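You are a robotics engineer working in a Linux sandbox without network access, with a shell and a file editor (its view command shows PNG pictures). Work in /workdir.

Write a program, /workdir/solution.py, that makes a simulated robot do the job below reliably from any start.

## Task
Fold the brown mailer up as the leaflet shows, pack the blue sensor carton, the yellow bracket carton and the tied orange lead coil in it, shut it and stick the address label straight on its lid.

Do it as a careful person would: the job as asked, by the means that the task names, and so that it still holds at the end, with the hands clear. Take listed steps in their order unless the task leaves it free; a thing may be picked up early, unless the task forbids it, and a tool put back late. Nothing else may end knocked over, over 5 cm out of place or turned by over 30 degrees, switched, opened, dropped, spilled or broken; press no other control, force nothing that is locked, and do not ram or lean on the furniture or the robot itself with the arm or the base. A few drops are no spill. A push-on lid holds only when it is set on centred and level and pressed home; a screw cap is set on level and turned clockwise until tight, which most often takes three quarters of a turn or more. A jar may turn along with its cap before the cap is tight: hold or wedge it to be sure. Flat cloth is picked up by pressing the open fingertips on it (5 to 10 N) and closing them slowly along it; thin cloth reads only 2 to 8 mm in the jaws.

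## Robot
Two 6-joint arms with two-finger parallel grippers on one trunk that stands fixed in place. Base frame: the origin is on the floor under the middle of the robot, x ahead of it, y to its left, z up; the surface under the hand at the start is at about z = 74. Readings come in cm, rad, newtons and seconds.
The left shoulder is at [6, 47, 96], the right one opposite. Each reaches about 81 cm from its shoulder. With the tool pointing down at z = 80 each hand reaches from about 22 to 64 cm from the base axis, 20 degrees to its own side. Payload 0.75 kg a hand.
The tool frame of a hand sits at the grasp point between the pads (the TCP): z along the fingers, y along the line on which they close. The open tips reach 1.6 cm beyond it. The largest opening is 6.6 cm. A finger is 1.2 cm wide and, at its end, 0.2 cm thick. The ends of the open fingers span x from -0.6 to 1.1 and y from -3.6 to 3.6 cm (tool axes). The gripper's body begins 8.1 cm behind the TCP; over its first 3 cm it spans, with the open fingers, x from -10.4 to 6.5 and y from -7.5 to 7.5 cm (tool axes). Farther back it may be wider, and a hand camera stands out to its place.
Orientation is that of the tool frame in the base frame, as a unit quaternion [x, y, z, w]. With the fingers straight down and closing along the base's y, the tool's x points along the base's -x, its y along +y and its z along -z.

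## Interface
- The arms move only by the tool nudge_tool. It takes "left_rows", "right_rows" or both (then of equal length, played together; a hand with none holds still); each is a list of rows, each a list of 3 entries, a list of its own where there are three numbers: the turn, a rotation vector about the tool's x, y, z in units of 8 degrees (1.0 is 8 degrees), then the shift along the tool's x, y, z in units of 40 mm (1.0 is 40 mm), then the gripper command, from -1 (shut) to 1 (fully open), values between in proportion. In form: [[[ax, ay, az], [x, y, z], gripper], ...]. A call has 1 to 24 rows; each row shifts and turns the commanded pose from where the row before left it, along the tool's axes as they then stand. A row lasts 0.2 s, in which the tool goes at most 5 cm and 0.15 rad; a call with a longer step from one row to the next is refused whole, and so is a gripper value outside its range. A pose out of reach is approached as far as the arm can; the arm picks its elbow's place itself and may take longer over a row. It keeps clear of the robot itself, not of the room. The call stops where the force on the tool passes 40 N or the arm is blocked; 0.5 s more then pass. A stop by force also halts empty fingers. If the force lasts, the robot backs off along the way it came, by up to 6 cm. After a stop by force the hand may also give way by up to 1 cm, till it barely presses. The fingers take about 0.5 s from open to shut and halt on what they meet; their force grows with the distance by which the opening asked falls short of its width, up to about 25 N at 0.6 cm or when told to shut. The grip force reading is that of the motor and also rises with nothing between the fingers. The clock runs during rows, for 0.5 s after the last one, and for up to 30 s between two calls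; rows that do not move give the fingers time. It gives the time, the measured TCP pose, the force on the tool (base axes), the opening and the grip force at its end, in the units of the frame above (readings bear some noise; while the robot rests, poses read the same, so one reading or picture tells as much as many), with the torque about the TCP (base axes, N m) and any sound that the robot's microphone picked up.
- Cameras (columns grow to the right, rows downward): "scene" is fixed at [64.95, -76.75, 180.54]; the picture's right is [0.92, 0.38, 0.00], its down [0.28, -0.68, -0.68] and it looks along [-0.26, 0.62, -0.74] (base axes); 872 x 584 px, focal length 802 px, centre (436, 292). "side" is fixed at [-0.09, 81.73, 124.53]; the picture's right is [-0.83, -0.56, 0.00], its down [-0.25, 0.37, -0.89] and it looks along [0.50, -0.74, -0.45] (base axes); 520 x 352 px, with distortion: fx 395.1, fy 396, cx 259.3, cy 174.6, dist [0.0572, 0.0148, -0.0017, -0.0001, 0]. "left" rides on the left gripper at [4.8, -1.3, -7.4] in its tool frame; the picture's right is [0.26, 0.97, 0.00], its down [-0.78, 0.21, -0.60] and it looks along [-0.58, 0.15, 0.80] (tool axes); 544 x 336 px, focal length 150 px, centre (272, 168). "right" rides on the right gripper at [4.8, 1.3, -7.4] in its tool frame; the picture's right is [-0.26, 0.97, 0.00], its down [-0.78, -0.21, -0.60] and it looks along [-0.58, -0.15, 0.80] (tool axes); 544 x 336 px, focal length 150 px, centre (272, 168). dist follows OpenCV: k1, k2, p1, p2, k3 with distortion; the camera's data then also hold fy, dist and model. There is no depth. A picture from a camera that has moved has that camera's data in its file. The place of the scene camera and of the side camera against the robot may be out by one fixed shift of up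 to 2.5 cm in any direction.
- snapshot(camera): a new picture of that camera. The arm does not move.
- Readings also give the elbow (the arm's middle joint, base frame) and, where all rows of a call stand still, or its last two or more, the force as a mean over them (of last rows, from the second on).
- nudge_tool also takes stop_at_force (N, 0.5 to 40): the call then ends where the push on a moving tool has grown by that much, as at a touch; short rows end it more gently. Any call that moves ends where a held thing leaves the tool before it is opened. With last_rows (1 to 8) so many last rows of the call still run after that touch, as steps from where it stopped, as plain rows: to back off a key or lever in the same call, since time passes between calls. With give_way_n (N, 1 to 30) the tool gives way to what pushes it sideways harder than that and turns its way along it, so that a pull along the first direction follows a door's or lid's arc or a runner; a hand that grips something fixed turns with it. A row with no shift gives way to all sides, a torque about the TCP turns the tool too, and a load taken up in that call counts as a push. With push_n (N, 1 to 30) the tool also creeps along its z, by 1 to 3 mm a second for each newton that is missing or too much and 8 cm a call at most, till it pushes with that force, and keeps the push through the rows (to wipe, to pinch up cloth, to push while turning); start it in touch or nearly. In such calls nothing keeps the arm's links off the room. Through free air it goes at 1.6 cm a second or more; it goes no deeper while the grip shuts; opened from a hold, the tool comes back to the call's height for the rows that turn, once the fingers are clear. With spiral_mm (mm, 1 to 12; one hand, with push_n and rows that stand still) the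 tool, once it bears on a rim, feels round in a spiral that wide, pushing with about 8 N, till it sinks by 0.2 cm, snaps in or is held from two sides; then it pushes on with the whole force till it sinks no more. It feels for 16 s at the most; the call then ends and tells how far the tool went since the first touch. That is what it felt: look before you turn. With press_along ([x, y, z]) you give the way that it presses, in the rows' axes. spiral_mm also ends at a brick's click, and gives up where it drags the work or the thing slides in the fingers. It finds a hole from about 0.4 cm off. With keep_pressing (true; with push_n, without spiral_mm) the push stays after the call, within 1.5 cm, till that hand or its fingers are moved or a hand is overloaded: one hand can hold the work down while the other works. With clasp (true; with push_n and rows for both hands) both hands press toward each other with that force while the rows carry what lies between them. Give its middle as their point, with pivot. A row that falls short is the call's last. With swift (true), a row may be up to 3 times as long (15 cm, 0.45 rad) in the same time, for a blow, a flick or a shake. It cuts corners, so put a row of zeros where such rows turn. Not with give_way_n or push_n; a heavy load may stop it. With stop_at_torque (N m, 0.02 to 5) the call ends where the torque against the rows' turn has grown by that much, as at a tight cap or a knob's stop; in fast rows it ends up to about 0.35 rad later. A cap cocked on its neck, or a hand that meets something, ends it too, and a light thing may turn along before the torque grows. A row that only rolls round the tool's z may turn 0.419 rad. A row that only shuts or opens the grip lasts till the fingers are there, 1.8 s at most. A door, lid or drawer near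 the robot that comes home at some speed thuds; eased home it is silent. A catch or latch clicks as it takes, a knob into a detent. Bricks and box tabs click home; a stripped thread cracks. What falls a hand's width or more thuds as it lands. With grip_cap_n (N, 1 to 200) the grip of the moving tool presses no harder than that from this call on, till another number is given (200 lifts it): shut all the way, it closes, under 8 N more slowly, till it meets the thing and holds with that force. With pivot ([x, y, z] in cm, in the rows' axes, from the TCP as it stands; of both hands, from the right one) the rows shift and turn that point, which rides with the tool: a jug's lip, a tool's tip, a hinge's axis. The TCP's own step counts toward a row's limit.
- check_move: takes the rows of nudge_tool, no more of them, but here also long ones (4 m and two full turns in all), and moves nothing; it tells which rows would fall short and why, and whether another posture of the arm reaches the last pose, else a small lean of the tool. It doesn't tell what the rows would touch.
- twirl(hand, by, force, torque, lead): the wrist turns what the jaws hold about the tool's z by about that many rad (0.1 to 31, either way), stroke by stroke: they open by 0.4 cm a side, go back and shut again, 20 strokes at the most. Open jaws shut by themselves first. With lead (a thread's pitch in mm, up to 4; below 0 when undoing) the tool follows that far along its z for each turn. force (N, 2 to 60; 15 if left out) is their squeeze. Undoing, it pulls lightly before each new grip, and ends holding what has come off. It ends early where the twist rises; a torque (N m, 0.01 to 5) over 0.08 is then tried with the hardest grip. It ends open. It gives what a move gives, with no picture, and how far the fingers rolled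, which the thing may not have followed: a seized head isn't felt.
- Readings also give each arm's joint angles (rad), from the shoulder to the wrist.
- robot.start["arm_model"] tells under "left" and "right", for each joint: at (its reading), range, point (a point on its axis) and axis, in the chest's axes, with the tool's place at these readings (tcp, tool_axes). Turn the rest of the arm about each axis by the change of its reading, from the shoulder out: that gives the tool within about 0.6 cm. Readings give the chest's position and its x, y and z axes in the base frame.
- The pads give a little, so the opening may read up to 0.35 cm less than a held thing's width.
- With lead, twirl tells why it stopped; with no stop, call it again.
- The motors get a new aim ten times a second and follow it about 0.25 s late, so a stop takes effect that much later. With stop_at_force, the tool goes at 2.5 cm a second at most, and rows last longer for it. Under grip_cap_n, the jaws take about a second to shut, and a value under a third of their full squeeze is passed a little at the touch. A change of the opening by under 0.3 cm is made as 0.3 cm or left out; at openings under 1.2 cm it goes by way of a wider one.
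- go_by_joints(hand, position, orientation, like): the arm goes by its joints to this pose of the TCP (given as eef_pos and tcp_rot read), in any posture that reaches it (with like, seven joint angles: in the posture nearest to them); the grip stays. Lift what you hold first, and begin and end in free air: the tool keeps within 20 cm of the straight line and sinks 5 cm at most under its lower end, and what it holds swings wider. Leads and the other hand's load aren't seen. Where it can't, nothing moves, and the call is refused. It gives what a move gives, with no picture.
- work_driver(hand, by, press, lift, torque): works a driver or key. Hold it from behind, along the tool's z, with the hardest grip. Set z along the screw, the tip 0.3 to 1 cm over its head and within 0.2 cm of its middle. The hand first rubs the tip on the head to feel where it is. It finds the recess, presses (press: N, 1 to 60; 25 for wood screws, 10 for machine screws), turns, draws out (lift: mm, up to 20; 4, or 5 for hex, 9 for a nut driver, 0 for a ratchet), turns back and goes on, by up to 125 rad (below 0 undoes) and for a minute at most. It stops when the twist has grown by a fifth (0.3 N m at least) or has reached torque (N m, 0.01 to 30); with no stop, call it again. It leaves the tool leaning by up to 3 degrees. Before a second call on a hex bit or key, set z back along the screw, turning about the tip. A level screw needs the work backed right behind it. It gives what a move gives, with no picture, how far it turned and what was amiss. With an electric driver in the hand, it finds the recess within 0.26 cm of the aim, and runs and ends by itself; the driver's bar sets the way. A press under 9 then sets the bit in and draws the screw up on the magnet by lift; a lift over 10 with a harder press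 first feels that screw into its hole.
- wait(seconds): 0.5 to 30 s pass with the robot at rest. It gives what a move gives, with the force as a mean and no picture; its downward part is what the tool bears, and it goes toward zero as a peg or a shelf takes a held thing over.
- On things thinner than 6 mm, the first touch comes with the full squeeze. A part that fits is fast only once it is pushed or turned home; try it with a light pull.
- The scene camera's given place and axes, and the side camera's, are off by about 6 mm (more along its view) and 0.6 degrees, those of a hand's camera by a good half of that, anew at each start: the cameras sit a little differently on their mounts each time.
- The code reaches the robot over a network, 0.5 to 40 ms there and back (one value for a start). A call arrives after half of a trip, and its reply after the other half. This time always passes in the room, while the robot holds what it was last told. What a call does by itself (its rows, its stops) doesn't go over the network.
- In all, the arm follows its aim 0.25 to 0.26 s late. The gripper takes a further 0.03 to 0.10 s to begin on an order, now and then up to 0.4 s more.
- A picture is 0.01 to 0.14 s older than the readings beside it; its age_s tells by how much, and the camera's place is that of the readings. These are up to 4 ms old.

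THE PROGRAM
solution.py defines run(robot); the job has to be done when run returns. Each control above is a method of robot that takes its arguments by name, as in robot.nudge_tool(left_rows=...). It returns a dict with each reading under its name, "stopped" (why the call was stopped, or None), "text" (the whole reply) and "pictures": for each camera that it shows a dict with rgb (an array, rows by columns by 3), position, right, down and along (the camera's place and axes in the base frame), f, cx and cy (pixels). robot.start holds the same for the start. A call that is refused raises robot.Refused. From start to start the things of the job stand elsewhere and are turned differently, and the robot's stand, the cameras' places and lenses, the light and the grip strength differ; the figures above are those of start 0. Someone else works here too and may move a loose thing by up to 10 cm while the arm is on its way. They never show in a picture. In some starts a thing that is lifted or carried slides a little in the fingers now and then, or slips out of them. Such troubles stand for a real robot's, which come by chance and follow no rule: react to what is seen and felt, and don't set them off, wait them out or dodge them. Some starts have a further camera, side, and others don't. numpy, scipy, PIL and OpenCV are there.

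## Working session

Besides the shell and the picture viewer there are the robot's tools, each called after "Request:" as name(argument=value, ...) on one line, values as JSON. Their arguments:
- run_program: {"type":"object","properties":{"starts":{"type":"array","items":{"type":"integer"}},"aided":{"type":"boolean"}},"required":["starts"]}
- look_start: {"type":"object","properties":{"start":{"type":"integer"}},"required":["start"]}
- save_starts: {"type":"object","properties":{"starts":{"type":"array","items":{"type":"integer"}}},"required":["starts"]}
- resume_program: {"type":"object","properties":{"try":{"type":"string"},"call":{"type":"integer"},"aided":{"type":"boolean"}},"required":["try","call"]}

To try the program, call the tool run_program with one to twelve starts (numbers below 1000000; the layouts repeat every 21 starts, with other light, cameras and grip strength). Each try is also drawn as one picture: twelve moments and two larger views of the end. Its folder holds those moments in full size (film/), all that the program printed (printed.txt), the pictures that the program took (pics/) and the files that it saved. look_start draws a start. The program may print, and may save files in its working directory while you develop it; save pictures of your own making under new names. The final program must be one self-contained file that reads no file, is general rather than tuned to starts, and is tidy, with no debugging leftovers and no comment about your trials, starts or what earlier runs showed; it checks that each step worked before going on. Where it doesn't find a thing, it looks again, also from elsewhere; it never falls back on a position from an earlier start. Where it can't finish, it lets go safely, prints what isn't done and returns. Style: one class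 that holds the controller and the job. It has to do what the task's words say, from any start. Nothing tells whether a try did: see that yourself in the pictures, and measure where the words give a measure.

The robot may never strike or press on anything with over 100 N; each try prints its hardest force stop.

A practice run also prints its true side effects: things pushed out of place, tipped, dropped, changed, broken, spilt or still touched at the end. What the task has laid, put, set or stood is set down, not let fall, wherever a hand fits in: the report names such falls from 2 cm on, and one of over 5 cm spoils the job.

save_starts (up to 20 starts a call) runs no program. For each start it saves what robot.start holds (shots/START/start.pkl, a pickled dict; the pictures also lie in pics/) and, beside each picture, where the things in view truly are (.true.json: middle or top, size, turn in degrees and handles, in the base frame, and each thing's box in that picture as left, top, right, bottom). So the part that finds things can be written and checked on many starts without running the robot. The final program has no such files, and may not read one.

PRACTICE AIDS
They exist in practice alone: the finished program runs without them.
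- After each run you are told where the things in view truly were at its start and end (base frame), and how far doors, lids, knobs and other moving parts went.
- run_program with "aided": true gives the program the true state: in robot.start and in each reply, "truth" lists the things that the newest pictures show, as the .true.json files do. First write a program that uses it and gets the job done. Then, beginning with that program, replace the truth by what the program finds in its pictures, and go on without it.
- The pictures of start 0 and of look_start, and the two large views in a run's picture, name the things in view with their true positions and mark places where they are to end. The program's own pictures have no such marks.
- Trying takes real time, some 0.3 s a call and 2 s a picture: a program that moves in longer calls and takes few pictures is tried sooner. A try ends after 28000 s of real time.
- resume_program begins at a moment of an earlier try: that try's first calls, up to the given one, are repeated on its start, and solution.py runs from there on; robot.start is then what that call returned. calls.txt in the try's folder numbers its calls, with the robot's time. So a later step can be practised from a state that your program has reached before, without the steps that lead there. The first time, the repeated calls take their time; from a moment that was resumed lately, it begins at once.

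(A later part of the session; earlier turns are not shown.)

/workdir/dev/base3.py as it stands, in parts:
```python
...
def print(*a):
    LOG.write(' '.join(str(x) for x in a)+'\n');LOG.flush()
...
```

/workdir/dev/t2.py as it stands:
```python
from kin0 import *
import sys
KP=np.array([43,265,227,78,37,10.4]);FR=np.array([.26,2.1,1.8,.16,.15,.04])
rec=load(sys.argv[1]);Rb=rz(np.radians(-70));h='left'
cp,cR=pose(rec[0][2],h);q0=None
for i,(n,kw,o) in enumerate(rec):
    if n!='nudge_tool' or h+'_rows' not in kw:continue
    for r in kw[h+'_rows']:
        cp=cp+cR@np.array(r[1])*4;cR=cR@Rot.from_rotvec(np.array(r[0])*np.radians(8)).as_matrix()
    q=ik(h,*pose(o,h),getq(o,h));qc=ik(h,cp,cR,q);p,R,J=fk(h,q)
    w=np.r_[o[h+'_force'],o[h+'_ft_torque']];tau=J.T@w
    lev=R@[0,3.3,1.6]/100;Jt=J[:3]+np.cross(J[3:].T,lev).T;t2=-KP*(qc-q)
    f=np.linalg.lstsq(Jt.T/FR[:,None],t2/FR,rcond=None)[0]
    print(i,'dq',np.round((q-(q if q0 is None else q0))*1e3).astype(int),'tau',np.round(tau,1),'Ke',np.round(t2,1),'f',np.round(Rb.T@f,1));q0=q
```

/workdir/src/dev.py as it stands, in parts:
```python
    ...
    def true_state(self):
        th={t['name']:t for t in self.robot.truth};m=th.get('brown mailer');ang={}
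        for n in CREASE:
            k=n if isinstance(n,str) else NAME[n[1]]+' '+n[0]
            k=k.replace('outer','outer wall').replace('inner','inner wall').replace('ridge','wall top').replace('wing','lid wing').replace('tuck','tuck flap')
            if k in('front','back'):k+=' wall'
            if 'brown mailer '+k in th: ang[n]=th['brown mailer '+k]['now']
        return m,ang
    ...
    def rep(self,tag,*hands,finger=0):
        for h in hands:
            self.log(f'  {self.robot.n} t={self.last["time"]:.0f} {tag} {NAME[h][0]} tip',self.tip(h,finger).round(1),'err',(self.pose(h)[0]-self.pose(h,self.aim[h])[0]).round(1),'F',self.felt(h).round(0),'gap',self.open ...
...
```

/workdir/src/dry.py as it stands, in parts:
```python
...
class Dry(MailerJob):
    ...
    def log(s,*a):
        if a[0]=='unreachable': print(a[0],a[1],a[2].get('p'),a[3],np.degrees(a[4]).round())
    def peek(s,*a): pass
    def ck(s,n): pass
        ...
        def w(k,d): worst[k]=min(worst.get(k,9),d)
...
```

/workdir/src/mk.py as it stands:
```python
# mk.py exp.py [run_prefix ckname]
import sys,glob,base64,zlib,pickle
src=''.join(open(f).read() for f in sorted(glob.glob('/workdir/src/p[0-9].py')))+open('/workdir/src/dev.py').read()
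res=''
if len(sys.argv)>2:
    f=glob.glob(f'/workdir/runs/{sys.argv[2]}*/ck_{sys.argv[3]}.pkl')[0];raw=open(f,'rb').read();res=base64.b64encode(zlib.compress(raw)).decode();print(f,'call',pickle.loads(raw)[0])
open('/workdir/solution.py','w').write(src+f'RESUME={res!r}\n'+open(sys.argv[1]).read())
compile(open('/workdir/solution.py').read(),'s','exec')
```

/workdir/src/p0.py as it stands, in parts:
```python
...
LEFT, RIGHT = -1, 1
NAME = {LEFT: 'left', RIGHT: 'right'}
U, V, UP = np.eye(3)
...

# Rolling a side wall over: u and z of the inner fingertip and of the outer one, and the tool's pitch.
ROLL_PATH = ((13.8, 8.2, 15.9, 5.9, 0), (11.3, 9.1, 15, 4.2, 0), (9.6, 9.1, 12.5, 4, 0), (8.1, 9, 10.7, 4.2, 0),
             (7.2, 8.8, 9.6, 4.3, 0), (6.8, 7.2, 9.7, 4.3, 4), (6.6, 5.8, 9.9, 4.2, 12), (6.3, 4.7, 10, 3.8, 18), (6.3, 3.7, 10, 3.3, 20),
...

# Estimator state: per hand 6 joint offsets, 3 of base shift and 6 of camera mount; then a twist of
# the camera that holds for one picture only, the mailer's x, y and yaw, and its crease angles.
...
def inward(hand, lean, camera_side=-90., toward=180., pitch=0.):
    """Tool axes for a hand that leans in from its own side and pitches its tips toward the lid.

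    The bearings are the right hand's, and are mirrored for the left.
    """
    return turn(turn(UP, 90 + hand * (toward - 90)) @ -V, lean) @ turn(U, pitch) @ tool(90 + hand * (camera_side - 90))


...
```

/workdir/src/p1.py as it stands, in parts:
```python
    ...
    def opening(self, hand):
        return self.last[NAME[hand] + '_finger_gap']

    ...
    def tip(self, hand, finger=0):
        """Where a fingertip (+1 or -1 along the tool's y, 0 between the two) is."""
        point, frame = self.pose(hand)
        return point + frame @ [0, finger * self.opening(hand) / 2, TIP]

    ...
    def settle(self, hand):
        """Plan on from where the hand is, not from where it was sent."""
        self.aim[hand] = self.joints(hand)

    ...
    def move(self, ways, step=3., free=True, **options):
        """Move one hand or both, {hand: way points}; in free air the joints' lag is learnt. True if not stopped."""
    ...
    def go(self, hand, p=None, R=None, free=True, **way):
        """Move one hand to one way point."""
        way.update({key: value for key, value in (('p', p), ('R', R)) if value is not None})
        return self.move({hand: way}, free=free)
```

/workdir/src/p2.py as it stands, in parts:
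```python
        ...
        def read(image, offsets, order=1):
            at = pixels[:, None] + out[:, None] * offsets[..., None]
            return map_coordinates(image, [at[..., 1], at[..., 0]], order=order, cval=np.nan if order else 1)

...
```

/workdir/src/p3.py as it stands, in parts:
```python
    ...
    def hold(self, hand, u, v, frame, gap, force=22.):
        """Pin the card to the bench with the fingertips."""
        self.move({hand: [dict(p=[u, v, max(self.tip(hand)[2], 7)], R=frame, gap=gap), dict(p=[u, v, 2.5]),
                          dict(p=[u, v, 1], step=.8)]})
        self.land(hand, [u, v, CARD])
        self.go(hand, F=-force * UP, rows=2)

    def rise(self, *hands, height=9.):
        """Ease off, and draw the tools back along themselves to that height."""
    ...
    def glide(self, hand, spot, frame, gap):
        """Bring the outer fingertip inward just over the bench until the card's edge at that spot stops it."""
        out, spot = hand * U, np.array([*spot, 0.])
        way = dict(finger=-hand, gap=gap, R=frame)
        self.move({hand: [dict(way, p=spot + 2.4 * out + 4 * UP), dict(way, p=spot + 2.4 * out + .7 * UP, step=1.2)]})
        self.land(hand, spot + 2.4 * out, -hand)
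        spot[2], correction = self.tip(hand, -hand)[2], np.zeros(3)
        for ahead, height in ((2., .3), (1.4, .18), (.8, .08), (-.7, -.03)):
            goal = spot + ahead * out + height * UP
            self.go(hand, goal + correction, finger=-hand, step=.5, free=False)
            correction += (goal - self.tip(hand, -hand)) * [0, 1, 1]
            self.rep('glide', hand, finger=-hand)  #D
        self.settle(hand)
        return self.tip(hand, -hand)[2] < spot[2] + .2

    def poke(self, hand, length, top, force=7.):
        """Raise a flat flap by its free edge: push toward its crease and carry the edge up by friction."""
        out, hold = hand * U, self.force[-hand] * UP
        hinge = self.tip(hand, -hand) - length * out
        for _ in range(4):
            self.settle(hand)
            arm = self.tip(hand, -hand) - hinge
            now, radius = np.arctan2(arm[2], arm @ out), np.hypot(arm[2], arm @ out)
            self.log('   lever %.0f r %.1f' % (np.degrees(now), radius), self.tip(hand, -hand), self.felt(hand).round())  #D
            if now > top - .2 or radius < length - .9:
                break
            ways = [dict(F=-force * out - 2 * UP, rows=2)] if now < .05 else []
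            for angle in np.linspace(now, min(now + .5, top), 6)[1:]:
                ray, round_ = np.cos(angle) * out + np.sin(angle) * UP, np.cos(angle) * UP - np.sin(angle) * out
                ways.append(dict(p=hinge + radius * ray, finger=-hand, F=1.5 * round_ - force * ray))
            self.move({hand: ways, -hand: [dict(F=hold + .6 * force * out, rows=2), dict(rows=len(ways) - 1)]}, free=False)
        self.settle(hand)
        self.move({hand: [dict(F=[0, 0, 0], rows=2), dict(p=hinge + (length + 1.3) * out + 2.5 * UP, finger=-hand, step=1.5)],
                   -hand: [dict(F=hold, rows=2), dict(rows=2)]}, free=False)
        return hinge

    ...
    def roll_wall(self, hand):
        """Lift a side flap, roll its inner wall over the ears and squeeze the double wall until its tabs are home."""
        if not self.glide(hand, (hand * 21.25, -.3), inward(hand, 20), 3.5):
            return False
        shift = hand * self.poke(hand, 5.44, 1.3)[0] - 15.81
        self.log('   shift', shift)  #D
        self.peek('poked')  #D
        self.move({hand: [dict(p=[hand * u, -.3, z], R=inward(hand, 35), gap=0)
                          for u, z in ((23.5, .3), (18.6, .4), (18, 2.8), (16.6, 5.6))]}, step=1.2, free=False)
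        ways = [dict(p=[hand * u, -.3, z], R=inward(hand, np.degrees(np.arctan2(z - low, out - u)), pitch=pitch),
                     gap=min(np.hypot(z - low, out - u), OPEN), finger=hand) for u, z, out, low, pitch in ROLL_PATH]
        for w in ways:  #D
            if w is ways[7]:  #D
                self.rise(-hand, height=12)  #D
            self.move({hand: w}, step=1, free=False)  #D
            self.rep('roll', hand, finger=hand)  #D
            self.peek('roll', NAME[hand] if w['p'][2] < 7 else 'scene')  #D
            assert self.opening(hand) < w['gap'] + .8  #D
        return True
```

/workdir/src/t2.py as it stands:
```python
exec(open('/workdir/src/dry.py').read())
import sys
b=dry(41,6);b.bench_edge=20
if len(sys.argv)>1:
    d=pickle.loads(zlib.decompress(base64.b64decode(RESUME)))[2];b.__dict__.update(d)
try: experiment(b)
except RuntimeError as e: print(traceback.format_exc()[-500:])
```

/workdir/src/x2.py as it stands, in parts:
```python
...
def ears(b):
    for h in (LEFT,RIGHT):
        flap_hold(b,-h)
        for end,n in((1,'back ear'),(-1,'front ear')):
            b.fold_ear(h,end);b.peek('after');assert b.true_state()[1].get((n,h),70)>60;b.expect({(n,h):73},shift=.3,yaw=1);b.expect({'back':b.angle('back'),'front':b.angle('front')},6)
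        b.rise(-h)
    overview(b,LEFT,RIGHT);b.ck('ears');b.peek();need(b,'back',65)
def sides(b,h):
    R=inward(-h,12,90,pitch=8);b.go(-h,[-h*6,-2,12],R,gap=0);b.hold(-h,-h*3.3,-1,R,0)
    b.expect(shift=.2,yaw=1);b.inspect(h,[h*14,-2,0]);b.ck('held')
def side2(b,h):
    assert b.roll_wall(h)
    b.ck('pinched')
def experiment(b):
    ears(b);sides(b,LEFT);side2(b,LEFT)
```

Request:
resume_program(try="035_start20", call=106, aided=true)

```text
start 20: the program ran to its end; ended at 339 s after 85 calls; force stops 0; side effects: pk box left side is still touched; pk box left inner is still touched; picture: runs/038_start20/film.png
truly, at the start (base frame, cm): brown mailer middle [31.3, 0.2, 74.1], turned -87.0 degrees; blue sensor carton middle [35.0, 38.4, 74.9], turned -115.0 degrees; brown mailer inside top [31.7, 0.3, 74.3], turned -87.0 degrees; yellow bracket carton middle [44.7, 23.5, 74.9], turned 130.0 degrees; tied orange lead coil middle [64.7, 34.0, 74.8], turned -112.0 degrees; address label middle [27.2, -33.1, 81.5], turned -118.0 degrees; brown mailer back wall middle [39.8, 0.7, 74.1], turned to -0.0 degrees (shut 90.0, open 0.0); brown mailer right back ear middle [40.3, -10.8, 74.1], turned to 0.0 degrees (shut 90.0, open 0.0); brown mailer right outer wall middle [32.0, -12.0, 74.1], turned to -0.0 degrees (shut 90.0, open 0.0); brown mailer right wall top middle [32.2, -15.2, 74.1], turned to 0.0 degrees (shut 90.0, open 0.0); brown mailer front wall middle [22.8, -0.2, 74.1], turned to 0.0 degrees (shut 90.0, open 0.0); brown mailer right front ear middle [23.5, -11.7, 74.1], turned to -0.0 degrees (shut 90.0, open 0.0); brown mailer lid middle [48.2, 1.2, 74.1], turned to -0.0 degrees (shut 90.0, open 0.0); brown mailer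 right inner wall middle [32.3, -18.4, 74.1], turned to 0.0 degrees (shut 90.0, open 0.0); brown mailer right lid wing middle [48.9, -9.1, 74.1], turned to 0.0 degrees (shut 90.0, open 0.0); brown mailer left back ear middle [39.0, 12.2, 74.1], turned to 0.0 degrees (shut 90.0, open 0.0)
truly, at the end (base frame, cm): brown mailer middle [41.3, 6.3, 74.1], turned -93.0 degrees; blue sensor carton middle [35.0, 38.4, 74.9], turned -115.0 degrees; brown mailer inside top [41.7, 6.2, 74.3], turned -93.0 degrees; yellow bracket carton middle [51.6, 23.0, 74.9], turned 124.0 degrees; tied orange lead coil middle [64.7, 34.0, 74.8], turned -112.0 degrees; address label middle [27.2, -33.1, 81.5], turned -118.0 degrees; brown mailer left wall top middle [41.7, 15.0, 80.2], turned to 33.0 degrees (shut 90.0, open 0.0); brown mailer left inner wall middle [41.6, 12.1, 79.4], turned to 75.4 degrees (shut 90.0, open 0.0); brown mailer left outer wall middle [41.7, 15.4, 77.1], turned to 93.9 degrees (shut 90.0, open 0.0); brown mailer left front ear middle [37.6, 14.0, 77.2], turned to 124.7 degrees (shut 90.0, open 0.0); brown mailer left back ear middle [45.8, 13.5, 77.1], turned to 129.1 degrees (shut 90.0, open 0.0); brown mailer left lid wing middle [48.9, 16.2, 85.4], turned to 0.0 degrees (shut 90.0, open 0.0); brown mailer front wall middle [35.2, 6.6, 77.0], turned to 81.5 degrees (shut 90.0, open 0.0); brown mailer right lid wing middle [47.9, -4.4, 85.4], turned to 0.0 degrees (shut 90.0, open 0.0); brown mailer back wall middle [47.3, 6.0, 77.0], turned to 82.5 degrees (shut 90.0, open 0.0); brown mailer right front ear middle [37.3, -2.7, 77.3], turned to 85.3 degrees (shut 90.0, open 0.0)
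truly, parts that move: brown mailer back wall turns from 90 (shut) to 0 (open) degrees: -0 at the start, -0 to 83.5 on the way, 82.5 at the end; brown mailer right back ear turns from 90 (shut) to 0 (open) degrees: 0 at the start, -5.2 to 152.1 on the way, 87.4 at the end; brown mailer right outer wall turns from 90 (shut) to 0 (open) degrees: -0 at the start, -4.8 to -0 on the way, 0 at the end; brown mailer right wall top turns from 90 (shut) to 0 (open) degrees: 0 at the start, 0 to 1.4 on the way, 1.1 at the end; brown mailer front wall turns from 90 (shut) to 0 (open) degrees: 0 at the start, 0 to 83.9 on the way, 81.5 at the end; brown mailer right front ear turns from 90 (shut) to 0 (open) degrees: -0 at the start, -18.7 to 148.2 on the way, 85.3 at the end; brown mailer lid turns from 90 (shut) to 0 (open) degrees: -0 at the start, -0 to -0 on the way, 0 at the end; brown mailer right inner wall turns from 90 (shut) to 0 (open) degrees: 0 at the start, 0 to 1.2 on the way, 1.2 at the end
```

```bash
cd /workdir; ./L | cut -c1-180
```

```text
/workdir/runs/038_start20
  110 t=218 land r tip [18.4 -0.  -0.1] err [-0.1 -0.   0.4] F [ 3. -4.  9.] gap 6.58 0.1
  115 t=232 ear l tip [-5.5  3.3  1.9] err [-0.1 -0.1 -0.3] F [-2. -4.  1.] gap 0.0 23.3
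 #116 pic24 ear TRUE [41.1, 6.7] -91.0 tilt 1 back=75 bearL=148 fearR=-19 bearR=-5 outerR=-3
 #118 pic25 after TRUE [41.1, 6.7] -91.0 tilt 1 bearL=85 fearR=-19 bearR=-5 outerR=-3
  122 t=248 ear l tip [-5.7 -3.   1.9] err [-0.2  0.3 -0.2] F [-1.  2.  1.] gap 0.0 22.8
 #123 pic26 ear TRUE [41.1, 6.7] -91.0 tilt 1 front=83 fearL=139 bearL=85 fearR=-19 bearR=-5 outerR=-3
 #125 pic27 after TRUE [41.1, 6.7] -91.0 tilt 1 fearL=80 bearL=85 fearR=-19 bearR=-5 outerR=-3
  129 t=258 land l tip [-18.5  -0.    0.2] err [-0.  -0.   0.3] F [-2. -3.  9.] gap 6.55 0.0
  134 t=273 ear r tip [5.2 3.3 2.4] err [-0.3 -0.2  0.1] F [ 3. -3.  2.] gap 0.0 25.6
 #135 pic28 ear TRUE [41.1, 6.6] -92.0 tilt 1 back=75 fearL=80 bearL=85 bearR=152 outerR=-4
 #137 pic29 after TRUE [41.1, 6.6] -92.0 tilt 1 fearL=80 bearL=85 bearR=88 outerR=-4
  141 t=289 ear r tip [ 5.3 -3.   2.2] err [-0.1  0.2  0.1] F [ 3. -1.  2.] gap 0.0 25.6
 #142 pic30 ear TRUE [41.1, 6.6] -92.0 tilt 1 front=82 fearL=80 bearL=85 fearR=148 bearR=88 outerR=-4
 #144 pic31 after TRUE [41.1, 6.6] -92.0 tilt 1 fearL=80 bearL=85 fearR=86 bearR=88 outerR=-4
 look pic32 l ok 231 0.25 [ 41.1   6.5 -91.9] err [-0.  -0.1  0.1] front=81 back=76 fearL=92(80) bearL=77(85) fearR=70(86) bearR=73(88)
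 look pic33 r ok 252 0.50 [ 41.1   6.6 -92. ] err [ 0. -0. -0.] front=81 back=76 fearL=85(80) bearL=82(85) fearR=72(86) bearR=74(88)
== ck ears 148 t=296
 #149 pic34  TRUE [41.1, 6.6] -92.0 tilt 1 fearL=80 bearL=85 fearR=86 bearR=88
  154 t=308 land r tip [ 3.1 -0.8 -0.1] err [-0.2  0.2  0.4] F [-0. -2.  6.] gap 0.0 26.5
 look pic35 l ok 152 0.25 [ 41.2   6.6 -92. ] err [ 0.1 -0.1  0. ] front=81(82) back=76(75) fearL=87(80) bearL=83 fearR=74(86) bearR=77(88)
== ck held 157 t=310
  159 t=313 land l tip [-23.6  -0.5  -0.2] err [ 0.  -0.2  0.2] F [-2. -5. 11.] gap 3.48 0.1
  160 t=314 glide l tip [-23.4  -0.1   0.2] err [-0.1  0.2  0.1] F [-0. -1. -2.] gap 3.48 0.1
  161 t=315 glide l tip [-22.8  -0.4  -0. ] err [-0.1  0.   0. ] F [-1.  1.  2.] gap 3.48 0.0
  162 t=316 glide l tip [-22.6  -0.4  -0.2] err [-0.6 -0.1 -0. ] F [-5. -7.  8.] gap 3.51 0.7
  163 t=317 glide l tip [-22.   -0.1  -0.2] err [-1.4  0.1 -0. ] F [-9. -7.  9.] gap 3.54 2.1
   lever 0 r 5.4 [-22.01  -0.08  -0.18] [-9. -7.  9.]
   lever 34 r 4.8 [-20.53  -0.27   2.54] [-7.  3. -2.]
   lever 64 r 4.2 [-18.41  -0.77   3.54] [-4.  0. -2.]
   shift 0.7567332314150352
 #167 pic36 poked TRUE [41.1, 6.6] -92.0  front=82 back=75 fearL=80 ridgeL=5 innerL=5 fearR=85 bearR=88
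  169 t=327 roll l tip [-14.2  -0.    8.1] err [-0.3  0.3 -0.1] F [-1.  2.  1.] gap 3.07 0.0
 #170 pic37 roll TRUE [41.2, 6.2] -93.0  front=82 back=75 fearL=80 bearL=85 outerL=27 ridgeL=34 innerL=30 fearR=85 bearR=87
  171 t=328 roll l tip [-11.6   0.    9.1] err [-0.4  0.3  0. ] F [-2. -3.  2.] gap 6.19 0.1
 #172 pic38 roll TRUE [41.2, 6.2] -93.0  front=82 back=75 fearL=80 bearL=85 outerL=44 ridgeL=33 innerL=29 fearR=85 bearR=87
  173 t=329 roll l tip [-9.8  0.   9. ] err [-0.2  0.3 -0.1] F [-3. -5.  3.] gap 5.9 0.5
 #174 pic39 roll TRUE [41.2, 6.2] -93.0  front=82 back=75 fearL=82 bearL=85 outerL=57 ridgeL=33 innerL=28 fearR=85 bearR=87
  175 t=330 roll l tip [-8.2 -0.   9.2] err [-0.1  0.3  0.2] F [-1. -3.  3.] gap 5.59 0.1
 #176 pic40 roll TRUE [41.2, 6.2] -93.0  front=82 back=75 fearL=85 bearL=85 outerL=68 ridgeL=32 innerL=27 fearR=85 bearR=87
  177 t=331 roll l tip [-7.3  0.   8.9] err [-0.1  0.3  0.1] F [-2. -3.  3.] gap 5.12 0.8
 #178 pic41 roll TRUE [41.2, 6.2] -93.0  front=82 back=75 fearL=87 bearL=85 outerL=76 ridgeL=31 innerL=26 fearR=85 bearR=87
  179 t=332 roll l tip [-6.8  0.1  7.7] err [0.  0.4 0.5] F [-0. -0.  2.] gap 4.11 1.3
 #180 pic42 roll TRUE [41.2, 6.2] -93.0  front=82 back=75 fearL=87 bearL=86 outerL=78 ridgeL=43 innerL=30 fearR=85 bearR=87
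  181 t=333 roll l tip [-6.5  0.1  6.4] err [0.  0.4 0.5] F [-1. -1.  3.] gap 3.85 1.3
 #182 pic43 roll TRUE [41.2, 6.2] -93.0  front=82 back=75 fearL=87 bearL=94 outerL=76 ridgeL=70 innerL=31 fearR=85 bearR=87
  184 t=336 roll l tip [-5.2  0.1  6. ] err [1.  0.4 1.2] F [ 0. -4. 12.] gap 4.0 2.8
 #185 pic44 roll TRUE [41.3, 6.1] -93.0  front=82 back=79 fearL=89 bearL=122 outerL=89 ridgeL=66 innerL=34 fearR=85
  186 t=337 roll l tip [-4.8  0.2  5.8] err [1.5 0.5 2. ] F [-2. -7. 20.] gap 3.72 0.8
 #187 pic45 roll TRUE [41.3, 6.3] -93.0  front=82 back=84 fearL=122 bearL=136 outerL=94 ridgeL=64 innerL=36 fearR=85
  188 t=338 roll l tip [-4.8  0.2  5.7] err [1.8 0.5 2.8] F [ -6. -10.  27.] gap 3.43 12.2
 #189 pic46 roll TRUE [41.3, 6.3] -93.0  front=82 back=83 fearL=124 bearL=134 outerL=94 ridgeL=55 innerL=48 fearR=85
  190 t=339 roll l tip [-5.1  0.2  5.6] err [2.1 0.5 3.1] F [-1. -9. 30.] gap 3.15 30.1
 #191 pic47 roll TRUE [41.3, 6.3] -93.0  front=82 back=82 fearL=125 bearL=129 outerL=94 ridgeL=33 innerL=75 fearR=85
EXC File "solution.py", line 806, in experiment File "solution.py", line 803, in side2 File "solution.py", line 715, in roll_wall AssertionError
end t=339 calls 191
```

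```bash
cd /workdir/src; python3 - <<'EOF'
s=open('p3.py').read()
a=s.index("        for ahead, height in ((2., .3)");b=s.index("    def poke(")
s=s[:a]+'''        for ahead, height in ((1.9, .35), (1.3, .25), (.7, .17), (-.5, .1), (-1.1, .1), (-1.7, .1)):
            goal = spot + ahead * out + height * UP
            self.go(hand, goal + correction, finger=-hand, step=.5, free=False)
            correction += (goal - self.tip(hand, -hand)) * [0, 1, .8]
            self.rep('glide', hand, finger=-hand)  #D
            if ahead < 0 and (self.tip(hand, -hand) - spot) @ out < .3:
                break
        self.settle(hand)
        caught = self.tip(hand, -hand)[2] < spot[2] + .35
        self.move({hand: [dict(F=-2 * out - 6 * UP, rows=2), dict(F=-8 * out - 3 * UP, rows=2)]}, free=False)
        self.rep('seated', hand, finger=-hand)  #D
        return caught

'''+s[b:]
a=s.index("        shift = hand * self.poke(hand, 5.44");b=s.index("        ways = [dict(p=[hand * u, -.3, z], R=inward(hand, np.degrees")
s=s[:a]+'''        anchor = self.tip(-hand)
        self.poke(hand, 5.44, 1.3)
        self.peek('poked')  #D
        self.move({hand: [dict(p=[hand * u, -.3, z], R=inward(hand, 35), gap=0)
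                          for u, z in ((23.5, .3), (18.6, .4), (18, 2.8), (16.6, 5.6))]}, step=1.2, free=False)
        self.log('   holder moved', self.tip(-hand) - anchor)  #D
        self.ck('lifted')  #D
        return True

    def roll2(self, hand):
'''+s[b:]
s=s.replace("            if w is ways[7]:  #D\n                self.rise(-hand, height=12)  #D\n","")
s=s.replace("self.peek('roll', NAME[hand] if w['p'][2] < 7 else 'scene')","self.peek('roll', NAME[hand] if w['p'][2] < 8.9 else 'scene')")
s=s.replace("assert self.opening(hand) < w['gap'] + .8","assert self.opening(hand) < w['gap'] + .8 and self.tip(hand, hand)[2] < w['p'][2] + 1.5")
open('p3.py','w').write(s)
s=open('p0.py').read()
a=s.index("ROLL_PATH = ");b=s.index("# Estimator state")
s=s[:a]+'''ROLL_PATH = ((13.8, 8.2, 15.9, 5.9, 0), (11.3, 9.1, 15, 4.2, 0), (9.6, 9.3, 12.5, 4, 0), (7.6, 9.5, 10.3, 4.2, 0),
             (6.4, 9.6, 8.9, 4.3, 0), (6.2, 8, 8.9, 4.3, 0), (6.1, 6.8, 8.9, 4.3, 4), (6, 5.7, 9, 4.2, 10), (5.9, 4.7, 9.1, 3.8, 14), (6.1, 3.7, 9.2, 3.3, 15),
             (6.7, 2.9, 9.3, 2.7, 15), (7.5, 2.4, 9.4, 2.4, 15), (8.5, 2.3, 9.4, 2.3, 15))

'''+s[b:]
open('p0.py','w').write(s)
s=open('x2.py').read()
s=s.replace("    b.ck('pinched')","    b.roll2(h);b.ck('pinched')").replace("    ears(b);sides(b,LEFT);side2(b,LEFT)","    side2(b,LEFT)")
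open('x2.py','w').write(s)
s=open('off.py').read();print(s)
EOF
python3 mk.py x2.py 038 held; python3 t2.py r
```

```text
import os,json,glob
os.chdir('/tmp');exec(open('/workdir/solution.py').read())
class Fake:
    def __init__(s,start): s.start=start;s.truth=[];s.n=0;s.pics=0
def job(s): return MailerJob(Fake(pickle.load(open(f'/workdir/shots/{s}/start.pkl','rb'))))
def pic(run,n):
    f=[x for x in sorted(glob.glob(f'/workdir/runs/{run}*/pics/*.png')) if '/000_' not in x][n-1];j=json.load(open(f[:-4]+'.json'));j['rgb']=cv2.imread(f)[...,::-1];return (-1 if 'left' in f else 1),j
def load(run,name,start):
    b=job(start);b.__dict__.update(pickle.load(open(glob.glob(f'/workdir/runs/{run}*/ck_{name}.pkl')[0],'rb'))[2]);return b

/workdir/runs/038_start20/ck_held.pkl call 157
roll2:720<side2:812<experiment:814 {'l rail hand': -0.3, 'l finger hand': 0.6}
roll2:720<side2:812<experiment:814 {'l rail hand': -0.4}
roll2:720<side2:812<experiment:814 {'l rail hand': -0.2}
roll2:720<side2:812<experiment:814 {'l rail hand': -0.2}
```

```bash
cd /workdir/src; python3 - <<'EOF'
s=open('x2.py').read()
s=s.replace("R=inward(-h,12,90,pitch=8);b.go(-h,[-h*6,-2,12],R,gap=0);b.hold(-h,-h*3.3,-1,R,0)","R=inward(-h,20,90,pitch=8);b.go(-h,[-h*7,-2,12],R,gap=0);b.hold(-h,-h*3.8,-.7,R,0)")
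s=s.replace("def experiment(b):\n    side2(b,LEFT)","def experiment(b):\n    sides(b,LEFT);side2(b,LEFT)")
open('x2.py','w').write(s)
s=open('off.py').read()
s=s.replace("s.pics=0\n","s.pics=0\n    def wait(s,**k): return s.start\n",1)
open('off.py','w').write(s)
EOF
python3 mk.py x2.py 038 ears; python3 t2.py r
```

```text
/workdir/runs/038_start20/ck_ears.pkl call 148
hold:551<sides:808<experiment:814 {'r finger fearR': 0.2}
roll2:720<side2:812<experiment:814 {'l rail hand': 0.5}
roll2:720<side2:812<experiment:814 {'l rail hand': 0.1}
roll2:720<side2:812<experiment:814 {'l rail hand': 0.4}
```

Request:
resume_program(try="038_start20", call=148, aided=true)

```text
start 20: the program ran to its end; ended at 335 s after 33 calls; force stops 0; side effects: pk box is still touched; pk box left inner is still touched; picture: runs/039_start20/film.png
truly, at the start (base frame, cm): brown mailer middle [31.3, 0.2, 74.1], turned -87.0 degrees; blue sensor carton middle [35.0, 38.4, 74.9], turned -115.0 degrees; brown mailer inside top [31.7, 0.3, 74.3], turned -87.0 degrees; yellow bracket carton middle [44.7, 23.5, 74.9], turned 130.0 degrees; tied orange lead coil middle [64.7, 34.0, 74.8], turned -112.0 degrees; address label middle [27.2, -33.1, 81.5], turned -118.0 degrees; brown mailer back wall middle [39.8, 0.7, 74.1], turned to -0.0 degrees (shut 90.0, open 0.0); brown mailer right back ear middle [40.3, -10.8, 74.1], turned to 0.0 degrees (shut 90.0, open 0.0); brown mailer right outer wall middle [32.0, -12.0, 74.1], turned to -0.0 degrees (shut 90.0, open 0.0); brown mailer right wall top middle [32.2, -15.2, 74.1], turned to 0.0 degrees (shut 90.0, open 0.0); brown mailer front wall middle [22.8, -0.2, 74.1], turned to 0.0 degrees (shut 90.0, open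 0.0); brown mailer right front ear middle [23.5, -11.7, 74.1], turned to -0.0 degrees (shut 90.0, open 0.0); brown mailer lid middle [48.2, 1.2, 74.1], turned to -0.0 degrees (shut 90.0, open 0.0); brown mailer right inner wall middle [32.3, -18.4, 74.1], turned to 0.0 degrees (shut 90.0, open 0.0); brown mailer right lid wing middle [48.9, -9.1, 74.1], turned to 0.0 degrees (shut 90.0, open 0.0); brown mailer left back ear middle [39.0, 12.2, 74.1], turned to 0.0 degrees (shut 90.0, open 0.0)
truly, at the end (base frame, cm): brown mailer middle [41.7, 5.9, 74.1], turned -96.0 degrees; blue sensor carton middle [35.0, 38.4, 74.9], turned -115.0 degrees; brown mailer inside top [42.1, 5.9, 74.3], turned -96.0 degrees; yellow bracket carton middle [51.6, 23.0, 74.9], turned 124.0 degrees; tied orange lead coil middle [64.7, 34.0, 74.8], turned -112.0 degrees; address label middle [27.2, -33.1, 81.5], turned -118.0 degrees; brown mailer left inner wall middle [42.8, 15.8, 83.4], turned to 17.1 degrees (shut 90.0, open 0.0); brown mailer left wall top middle [42.8, 16.1, 80.2], turned to -2.3 degrees (shut 90.0, open 0.0); brown mailer right front ear middle [37.2, -2.9, 77.3], turned to 85.3 degrees (shut 90.0, open 0.0); brown mailer left outer wall middle [42.7, 15.6, 77.0], turned to 81.8 degrees (shut 90.0, open 0.0); brown mailer right back ear middle [44.7, -3.6, 77.5], turned to 87.5 degrees (shut 90.0, open 0.0); brown mailer front wall middle [35.7, 6.5, 77.0], turned to 81.6 degrees (shut 90.0, open 0.0); brown mailer left back ear middle [46.6, 14.6, 77.5], turned to 86.8 degrees (shut 90.0, open 0.0); brown mailer left front ear middle [39.1, 15.3, 77.3], turned to 87.7 degrees (shut 90.0, open 0.0); brown mailer right outer wall middle [40.5, -6.3, 74.1], turned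 to 0.0 degrees (shut 90.0, open 0.0); brown mailer back wall middle [48.1, 5.2, 77.0], turned to 75.0 degrees (shut 90.0, open 0.0)
truly, parts that move: brown mailer back wall turns from 90 (shut) to 0 (open) degrees: -0 at the start, -0 to 78.2 on the way, 75 at the end; brown mailer right back ear turns from 90 (shut) to 0 (open) degrees: 0 at the start, -5.2 to 152.1 on the way, 87.5 at the end; brown mailer right outer wall turns from 90 (shut) to 0 (open) degrees: -0 at the start, -4.8 to -0 on the way, 0 at the end; brown mailer right wall top turns from 90 (shut) to 0 (open) degrees: 0 at the start, 0 to 1.4 on the way, 1.1 at the end; brown mailer front wall turns from 90 (shut) to 0 (open) degrees: 0 at the start, 0 to 83.9 on the way, 81.6 at the end; brown mailer right front ear turns from 90 (shut) to 0 (open) degrees: -0 at the start, -18.7 to 148.2 on the way, 85.3 at the end; brown mailer lid turns from 90 (shut) to 0 (open) degrees: -0 at the start, -0 to -0 on the way, 0 at the end; brown mailer right inner wall turns from 90 (shut) to 0 (open) degrees: 0 at the start, 0 to 1.2 on the way, 1.1 at the end
```

```bash
cd /workdir; ./L | cut -c1-180
```

```text
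/workdir/runs/039_start20
  153 t=308 land r tip [ 3.5 -0.4 -0.1] err [-0.3  0.2  0.4] F [-0.  1.  5.] gap 0.0 25.4
 look pic34 l ok 162 0.25 [ 41.2   6.6 -92. ] err [-0.  -0.2  0. ] front=81(82) back=76(75) fearL=87 bearL=83 fearR=75(85) bearR=78(88)
== ck held 156 t=310
  158 t=313 land l tip [-23.6  -0.4  -0.2] err [ 0.  -0.1  0.2] F [-3. -5. 12.] gap 3.46 0.1
  159 t=314 glide l tip [-23.3  -0.1   0.3] err [-0.1  0.2  0.1] F [-0.  0. -3.] gap 3.48 0.1
  160 t=314 glide l tip [-22.6  -0.5   0. ] err [-0.  0.  0.] F [-0.  1.  2.] gap 3.48 0.0
  161 t=315 glide l tip [-22.2  -0.3  -0.1] err [-0.2  0.  -0.1] F [-2. -3.  2.] gap 3.48 0.0
  162 t=316 glide l tip [-21.1  -0.2  -0.2] err [-0.3  0.1 -0.1] F [-2. -4.  2.] gap 3.48 0.6
  163 t=318 seated l tip [-21.   -0.2  -0.1] err [ 0.1 -0.   0. ] F [-11.  -1.   6.] gap 3.59 3.8
   lever 0 r 5.4 [-21.05  -0.2   -0.15] [-11.  -1.   6.]
   lever 27 r 5.5 [-20.5   -0.21   2.38] [-11.  -1.   0.]
   lever 52 r 5.6 [-19.04  -0.21   4.29] [-10.  -3.   5.]
   lever 74 r 5.7 [-17.18  -0.21   5.33] [-5. -1.  5.]
 #168 pic35 poked TRUE [41.1, 6.7] -92.0  front=82 back=75 fearL=80 innerL=30 fearR=85 bearR=88
   holder moved [ 0.1  -0.    0.01]
== ck lifted 169 t=328
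  170 t=330 roll l tip [-14.1  -0.1   8. ] err [-0.3  0.2 -0.2] F [-1.  1.  1.] gap 3.07 0.1
 #171 pic36 roll TRUE [41.2, 6.6] -92.0  front=82 back=75 fearL=80 bearL=85 outerL=32 ridgeL=9 innerL=55 fearR=85 bearR=88
  172 t=331 roll l tip [-11.8   0.2   9. ] err [-0.5  0.5 -0.1] F [-4. -4.  3.] gap 6.14 0.5
 #173 pic37 roll TRUE [41.2, 6.6] -92.0  front=82 back=75 fearL=80 bearL=85 outerL=21 ridgeL=6 innerL=48 fearR=85 bearR=88
  174 t=332 roll l tip [-10.8   0.5   9.2] err [-1.3  0.8 -0.1] F [-12.  -6.   9.] gap 6.11 0.1
 #175 pic38 roll TRUE [41.2, 6.5] -92.0  front=82 back=75 fearL=80 bearL=85 outerL=38 innerL=32 fearR=85 bearR=88
  176 t=333 roll l tip [-10.1   1.8   9.9] err [-2.5  1.9  0.3] F [-18.  -7.  15.] gap 6.06 0.0
 #177 pic39 roll TRUE [41.6, 6.0] -95.0  front=82 back=75 fearL=80 bearL=85 outerL=46 ridgeL=-2 innerL=31 fearR=85 bearR=88
  178 t=334 roll l tip [-7.2  1.6 10.6] err [-0.8  1.8  0.9] F [-6.  2.  9.] gap 6.03 9.0
 #179 pic40 roll TRUE [41.7, 5.9] -96.0  front=82 back=75 fearL=86 bearL=85 outerL=76 ridgeL=-6 innerL=26 fearR=85 bearR=88
  180 t=335 roll l tip [-6.6  1.5 10.5] err [-0.4  1.8  2.3] F [-3. -2. 13.] gap 4.68 7.9
 #181 pic41 roll TRUE [41.7, 5.9] -96.0  front=82 back=75 fearL=88 bearL=87 outerL=82 ridgeL=-2 innerL=17 fearR=85 bearR=88
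EXC File "solution.py", line 814, in experiment File "solution.py", line 812, in side2 File "solution.py", line 723, in roll2 AssertionError
end t=335 calls 181
```

```bash
cd /workdir/src; python3 - <<'EOF'
s=open('p0.py').read()
a=s.index("ROLL_PATH = ");b=s.index("# Estimator state")
s=s[:a]+'''ROLL_PATH = ((13.7, 7.2, 15.5, 5.2, 0), (11.4, 8, 14, 4.2, 0), (9.3, 8.3, 11.7, 4, 0), (7.6, 8.2, 9.8, 4.1, 0),
             (6.7, 8, 8.9, 4.2, 0), (6.2, 6.8, 8.9, 4.3, 4), (6, 5.7, 9, 4.2, 10), (5.9, 4.7, 9.1, 3.8, 14), (6.1, 3.7, 9.2, 3.3, 15),
             (6.7, 2.9, 9.3, 2.7, 15), (7.5, 2.4, 9.4, 2.4, 15), (8.5, 2.3, 9.4, 2.3, 15))

'''+s[b:]
open('p0.py','w').write(s)
s=open('x2.py').read()
s=s.replace("def experiment(b):\n    sides(b,LEFT);side2(b,LEFT)","def experiment(b):\n    b.roll2(LEFT)")
open('x2.py','w').write(s)
s=open('p3.py').read()
s=s.replace("w['p'][2] < 8.9","w['p'][2] < 7.1")
open('p3.py','w').write(s)
EOF
python3 mk.py x2.py 039 lifted; python3 t2.py r
```

```text
/workdir/runs/039_start20/ck_lifted.pkl call 169
roll2:720<experiment:814 {'l rail hand': 0.4}
roll2:720<experiment:814 {'l rail hand': -0.1}
roll2:720<experiment:814 {'l rail hand': 0.1}
```

Request:
resume_program(try="039_start20", call=169, aided=true)

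```text
start 20: the program ran to its end; ended at 343 s after 24 calls; force stops 0; side effects: pk box is still touched; pk box left inner is still touched; picture: runs/040_start20/film.png
truly, at the start (base frame, cm): brown mailer middle [31.3, 0.2, 74.1], turned -87.0 degrees; blue sensor carton middle [35.0, 38.4, 74.9], turned -115.0 degrees; brown mailer inside top [31.7, 0.3, 74.3], turned -87.0 degrees; yellow bracket carton middle [44.7, 23.5, 74.9], turned 130.0 degrees; tied orange lead coil middle [64.7, 34.0, 74.8], turned -112.0 degrees; address label middle [27.2, -33.1, 81.5], turned -118.0 degrees; brown mailer back wall middle [39.8, 0.7, 74.1], turned to -0.0 degrees (shut 90.0, open 0.0); brown mailer right back ear middle [40.3, -10.8, 74.1], turned to 0.0 degrees (shut 90.0, open 0.0); brown mailer right outer wall middle [32.0, -12.0, 74.1], turned to -0.0 degrees (shut 90.0, open 0.0); brown mailer right wall top middle [32.2, -15.2, 74.1], turned to 0.0 degrees (shut 90.0, open 0.0); brown mailer front wall middle [22.8, -0.2, 74.1], turned to 0.0 degrees (shut 90.0, open 0.0); brown mailer right front ear middle [23.5, -11.7, 74.1], turned to -0.0 degrees (shut 90.0, open 0.0); brown mailer lid middle [48.2, 1.2, 74.1], turned to -0.0 degrees (shut 90.0, open 0.0); brown mailer right inner wall middle [32.3, -18.4, 74.1], turned to 0.0 degrees (shut 90.0, open 0.0); brown mailer right lid wing middle [48.9, -9.1, 74.1], turned to 0.0 degrees (shut 90.0, open 0.0); brown mailer left back ear middle [39.0, 12.2, 74.1], turned to 0.0 degrees (shut 90.0, open 0.0)
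truly, at the end (base frame, cm): brown mailer middle [41.3, 6.3, 74.1], turned -93.0 degrees; blue sensor carton middle [35.0, 38.4, 74.9], turned -115.0 degrees; brown mailer inside top [41.7, 6.3, 74.3], turned -93.0 degrees; yellow bracket carton middle [51.6, 23.0, 74.9], turned 124.0 degrees; tied orange lead coil middle [64.7, 34.0, 74.8], turned -112.0 degrees; address label middle [27.2, -33.1, 81.5], turned -118.0 degrees; brown mailer left front ear middle [38.1, 15.9, 77.2], turned to 79.8 degrees (shut 90.0, open 0.0); brown mailer left inner wall middle [41.9, 20.0, 76.2], turned to 125.9 degrees (shut 90.0, open 0.0); brown mailer left outer wall middle [41.9, 18.5, 74.1], turned to -0.0 degrees (shut 90.0, open 0.0); brown mailer left back ear middle [45.7, 15.3, 77.5], turned to 85.3 degrees (shut 90.0, open 0.0); brown mailer right front ear middle [37.3, -2.7, 77.2], turned to 85.3 degrees (shut 90.0, open 0.0); brown mailer left wall top middle [42.0, 21.7, 74.2], turned to 11.0 degrees (shut 90.0, open 0.0); brown mailer right back ear middle [44.8, -3.0, 77.5], turned to 87.4 degrees (shut 90.0, open 0.0); brown mailer front wall middle [35.2, 6.6, 77.0], turned to 82.5 degrees (shut 90.0, open 0.0); brown mailer right outer wall middle [40.6, -6.0, 74.1], turned to 0.0 degrees (shut 90.0, open 0.0); brown mailer back wall middle [47.7, 6.0, 77.0], turned to 74.8 degrees (shut 90.0, open 0.0)
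truly, parts that move: brown mailer back wall turns from 90 (shut) to 0 (open) degrees: -0 at the start, -0 to 74.8 on the way, 74.8 at the end; brown mailer right back ear turns from 90 (shut) to 0 (open) degrees: 0 at the start, 0 to 87.6 on the way, 87.4 at the end; brown mailer right outer wall turns from 90 (shut) to 0 (open) degrees: -0 at the start, -3.5 to -0 on the way, 0 at the end; brown mailer right wall top turns from 90 (shut) to 0 (open) degrees: 0 at the start, 0 to 1.3 on the way, 1.1 at the end; brown mailer front wall turns from 90 (shut) to 0 (open) degrees: 0 at the start, 0 to 82.5 on the way, 82.5 at the end; brown mailer right front ear turns from 90 (shut) to 0 (open) degrees: -0 at the start, -0 to 85.5 on the way, 85.3 at the end; brown mailer lid turns from 90 (shut) to 0 (open) degrees: -0 at the start, -0 to -0 on the way, 0 at the end; brown mailer right inner wall turns from 90 (shut) to 0 (open) degrees: 0 at the start, 0 to 1.2 on the way, 1.1 at the end
```

```bash
cd /workdir; ./L | cut -c1-180;  python3 sheet.py last left 3 1.0 100,0,480,300
```

```text
/workdir/runs/040_start20
  170 t=330 roll l tip [-14.1  -0.    7.1] err [-0.4  0.2 -0.1] F [-0.  0.  1.] gap 2.68 0.1
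 #171 pic36 roll TRUE [41.2, 6.6] -92.0  front=82 back=75 fearL=80 bearL=85 outerL=25 ridgeL=12 innerL=64 fearR=85 bearR=88
  172 t=331 roll l tip [-11.7   0.    7.9] err [-0.3  0.3 -0. ] F [-4. -4.  3.] gap 4.63 0.0
 #173 pic37 roll TRUE [41.2, 6.6] -92.0  front=82 back=75 fearL=80 bearL=85 outerL=31 ridgeL=12 innerL=78 fearR=85 bearR=88
  174 t=332 roll l tip [-10.6   0.7   8.2] err [-1.3  0.9 -0. ] F [-7. -3.  5.] gap 4.91 0.3
 #175 pic38 roll TRUE [41.3, 6.3] -93.0  front=82 back=75 fearL=80 bearL=85 outerL=27 ridgeL=18 innerL=107 fearR=85 bearR=87
  176 t=333 roll l tip [-8.   0.3  8.1] err [-0.4  0.6 -0.1] F [-2. -3.  3.] gap 4.6 0.1
 #177 pic39 roll TRUE [41.3, 6.3] -93.0  front=82 back=75 fearL=82 bearL=85 outerL=20 ridgeL=14 innerL=128 fearR=85 bearR=87
  178 t=334 roll l tip [-7.1  0.1  7.8] err [-0.4  0.4 -0.2] F [-2. -2. -2.] gap 4.32 0.1
 #179 pic40 roll TRUE [41.3, 6.3] -93.0  front=82 back=75 fearL=82 bearL=85 outerL=18 ridgeL=13 innerL=131 fearR=85 bearR=87
  180 t=336 roll l tip [-6.4 -0.   6.8] err [-0.2  0.3  0.1] F [ 0. -0. -2.] gap 3.59 0.1
 #181 pic41 roll TRUE [41.3, 6.3] -93.0  front=82 back=75 fearL=81 bearL=85 outerL=9 ridgeL=9 innerL=119 fearR=85 bearR=87
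  182 t=337 roll l tip [-6.5  0.2  5.7] err [-0.5  0.5  0. ] F [-1.  0. -3.] gap 3.28 0.0
 #183 pic42 roll TRUE [41.3, 6.3] -93.0  front=82 back=75 fearL=80 bearL=85 outerL=10 ridgeL=9 innerL=115 fearR=85 bearR=87
  184 t=338 roll l tip [-6.4  0.4  4.7] err [-0.4  0.6  0. ] F [-3.  0.  1.] gap 3.28 0.0
 #185 pic43 roll TRUE [41.3, 6.3] -93.0  front=82 back=75 fearL=80 bearL=85 outerL=9 ridgeL=10 innerL=118 fearR=85 bearR=87
  186 t=339 roll l tip [-6.5  0.4  3.8] err [-0.5  0.6  0.1] F [-2.  1.  2.] gap 3.28 0.0
 #187 pic44 roll TRUE [41.3, 6.3] -93.0  front=82 back=75 fearL=80 bearL=85 outerL=6 ridgeL=10 innerL=120 fearR=85 bearR=87
  188 t=340 roll l tip [-7.2  0.3  3. ] err [-0.5  0.6  0.1] F [-2.  0.  3.] gap 2.57 0.1
 #189 pic45 roll TRUE [41.3, 6.3] -93.0  front=82 back=75 fearL=80 bearL=85 outerL=2 ridgeL=11 innerL=124 fearR=85 bearR=87
  190 t=342 roll l tip [-8.   0.3  2.4] err [-0.5  0.6  0. ] F [-3.  1.  3.] gap 1.87 0.0
 #191 pic46 roll TRUE [41.3, 6.3] -93.0  front=82 back=75 fearL=80 bearL=85 ridgeL=11 innerL=127 fearR=85 bearR=87
  192 t=343 roll l tip [-8.8  0.2  2.5] err [-0.4  0.4  0.2] F [ 4.  6. -1.] gap 0.91 0.1
 #193 pic47 roll TRUE [41.3, 6.3] -93.0  front=82 back=75 fearL=80 bearL=85 ridgeL=11 innerL=126 fearR=85 bearR=87
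end t=343 calls 193
/workdir/runs/040_start20 7
```

View /workdir/v/s.png

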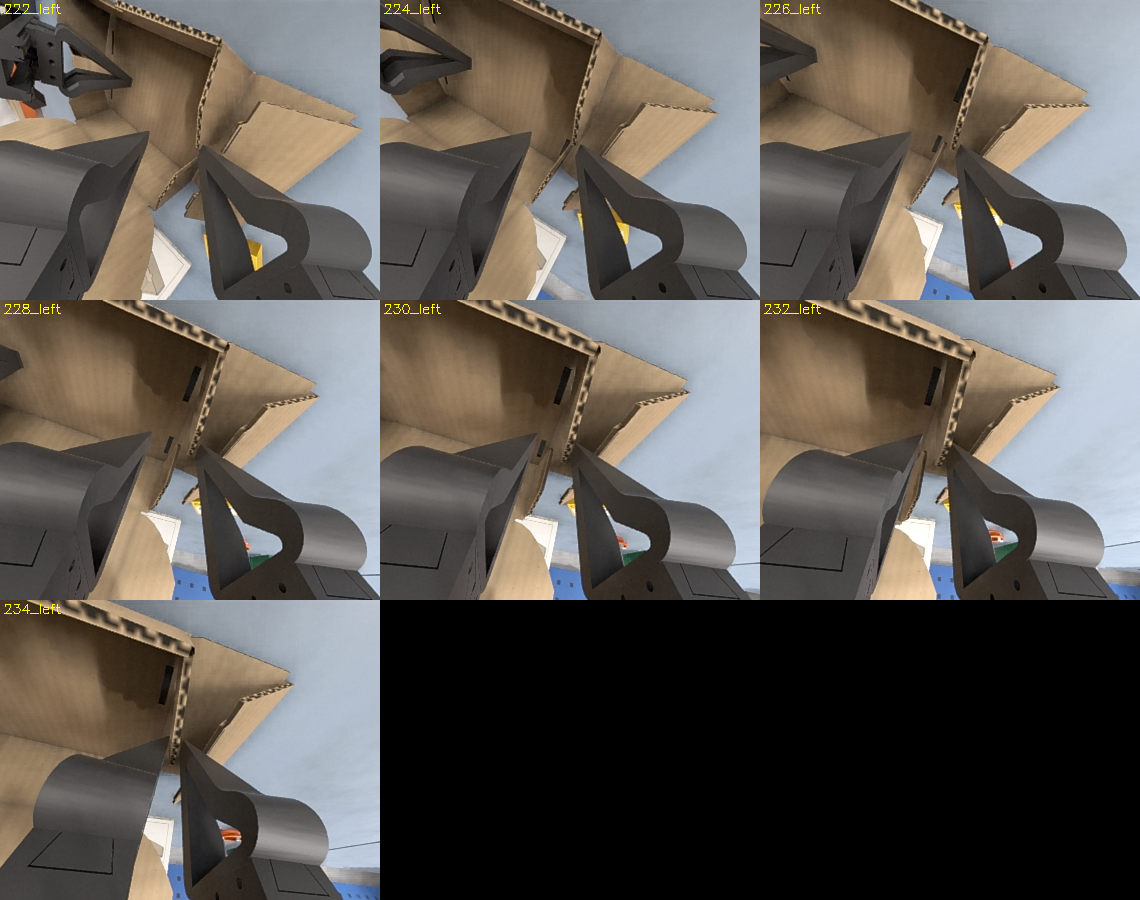

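```bash
cd /workdir/src; python3 - <<'EOF'
s=open('p0.py').read()
a=s.index("# Rolling a side wall");b=s.index("# Estimator state")
s=s[:a]+'''# Rolling a side wall over: u and z of the inner fingertip, the tool's lean, its opening and its pitch.
ROLL_PATH = ((23.5, .3, 35, 0, 0), (18.6, .4, 35, 0, 0), (17.2, 2.2, 52, 0, 0), (15.7, 4.2, 60, 0, 0), (13.7, 6.3, 60, 2.5, 0),
             (11.3, 7.5, 60, 4, 0), (9.3, 7.8, 60, 4.2, 0), (7.7, 8, 60, 4.3, 0), (6.8, 8, 60, 4.4, 0), (6.3, 6.8, 43, 3.7, 4),
             (6.1, 5.7, 27, 3.4, 10), (6, 4.7, 16, 3.3, 14), (6.2, 3.7, 8, 3.1, 15), (6.8, 2.9, 6, 2.6, 15), (7.6, 2.4, 4, 1.9, 15),
             (8.5, 2.3, 4, .9, 15), (8.9, 2.3, 4, 0, 15))

'''+s[b:]
open('p0.py','w').write(s)
s=open('p3.py').read()
a=s.index("        self.move({hand: [dict(p=[hand * u, -.3, z], R=inward(hand, 35), gap=0)")
s=s[:a]+'''        self.ck('lifted')  #D
        return True

    def roll2(self, hand):
        ways = [dict(p=[hand * u, -.3, z], R=inward(hand, lean, pitch=pitch), gap=gap, finger=hand) for u, z, lean, gap, pitch in ROLL_PATH]
        for i, w in enumerate(ways):  #D
            self.move({hand: w}, step=1, free=1 < i < 8)  #D
            self.rep('roll', hand, finger=hand)  #D
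            if i > 0:  #D
                self.peek('roll', NAME[hand] if i > 10 else 'scene')  #D
            assert self.opening(hand) < w['gap'] + 1.2 and self.tip(hand, hand)[2] < w['p'][2] + 1.5  #D
            assert i != 7 or self.true_state()[1].get(('outer', hand), 90) > 60  #D
        return True
'''
open('p3.py','w').write(s)
s=open('x2.py').read()
s=s.replace("def experiment(b):\n    b.roll2(LEFT)","def experiment(b):\n    side2(b,LEFT)")
open('x2.py','w').write(s)
EOF
python3 mk.py x2.py 039 held; python3 t2.py r
```

```text
/workdir/runs/039_start20/ck_held.pkl call 156
poke:601<roll_wall:709<side2:810 {'r rail fearR': 0.5}
poke:601<roll_wall:709<side2:810 {'r rail fearR': 0.5}
poke:601<roll_wall:709<side2:810 {'r rail fearR': 0.5}
poke:603<roll_wall:709<side2:810 {'r rail fearR': 0.5}
roll2:717<side2:811<experiment:813 {'l finger fearL': 0.2}
```

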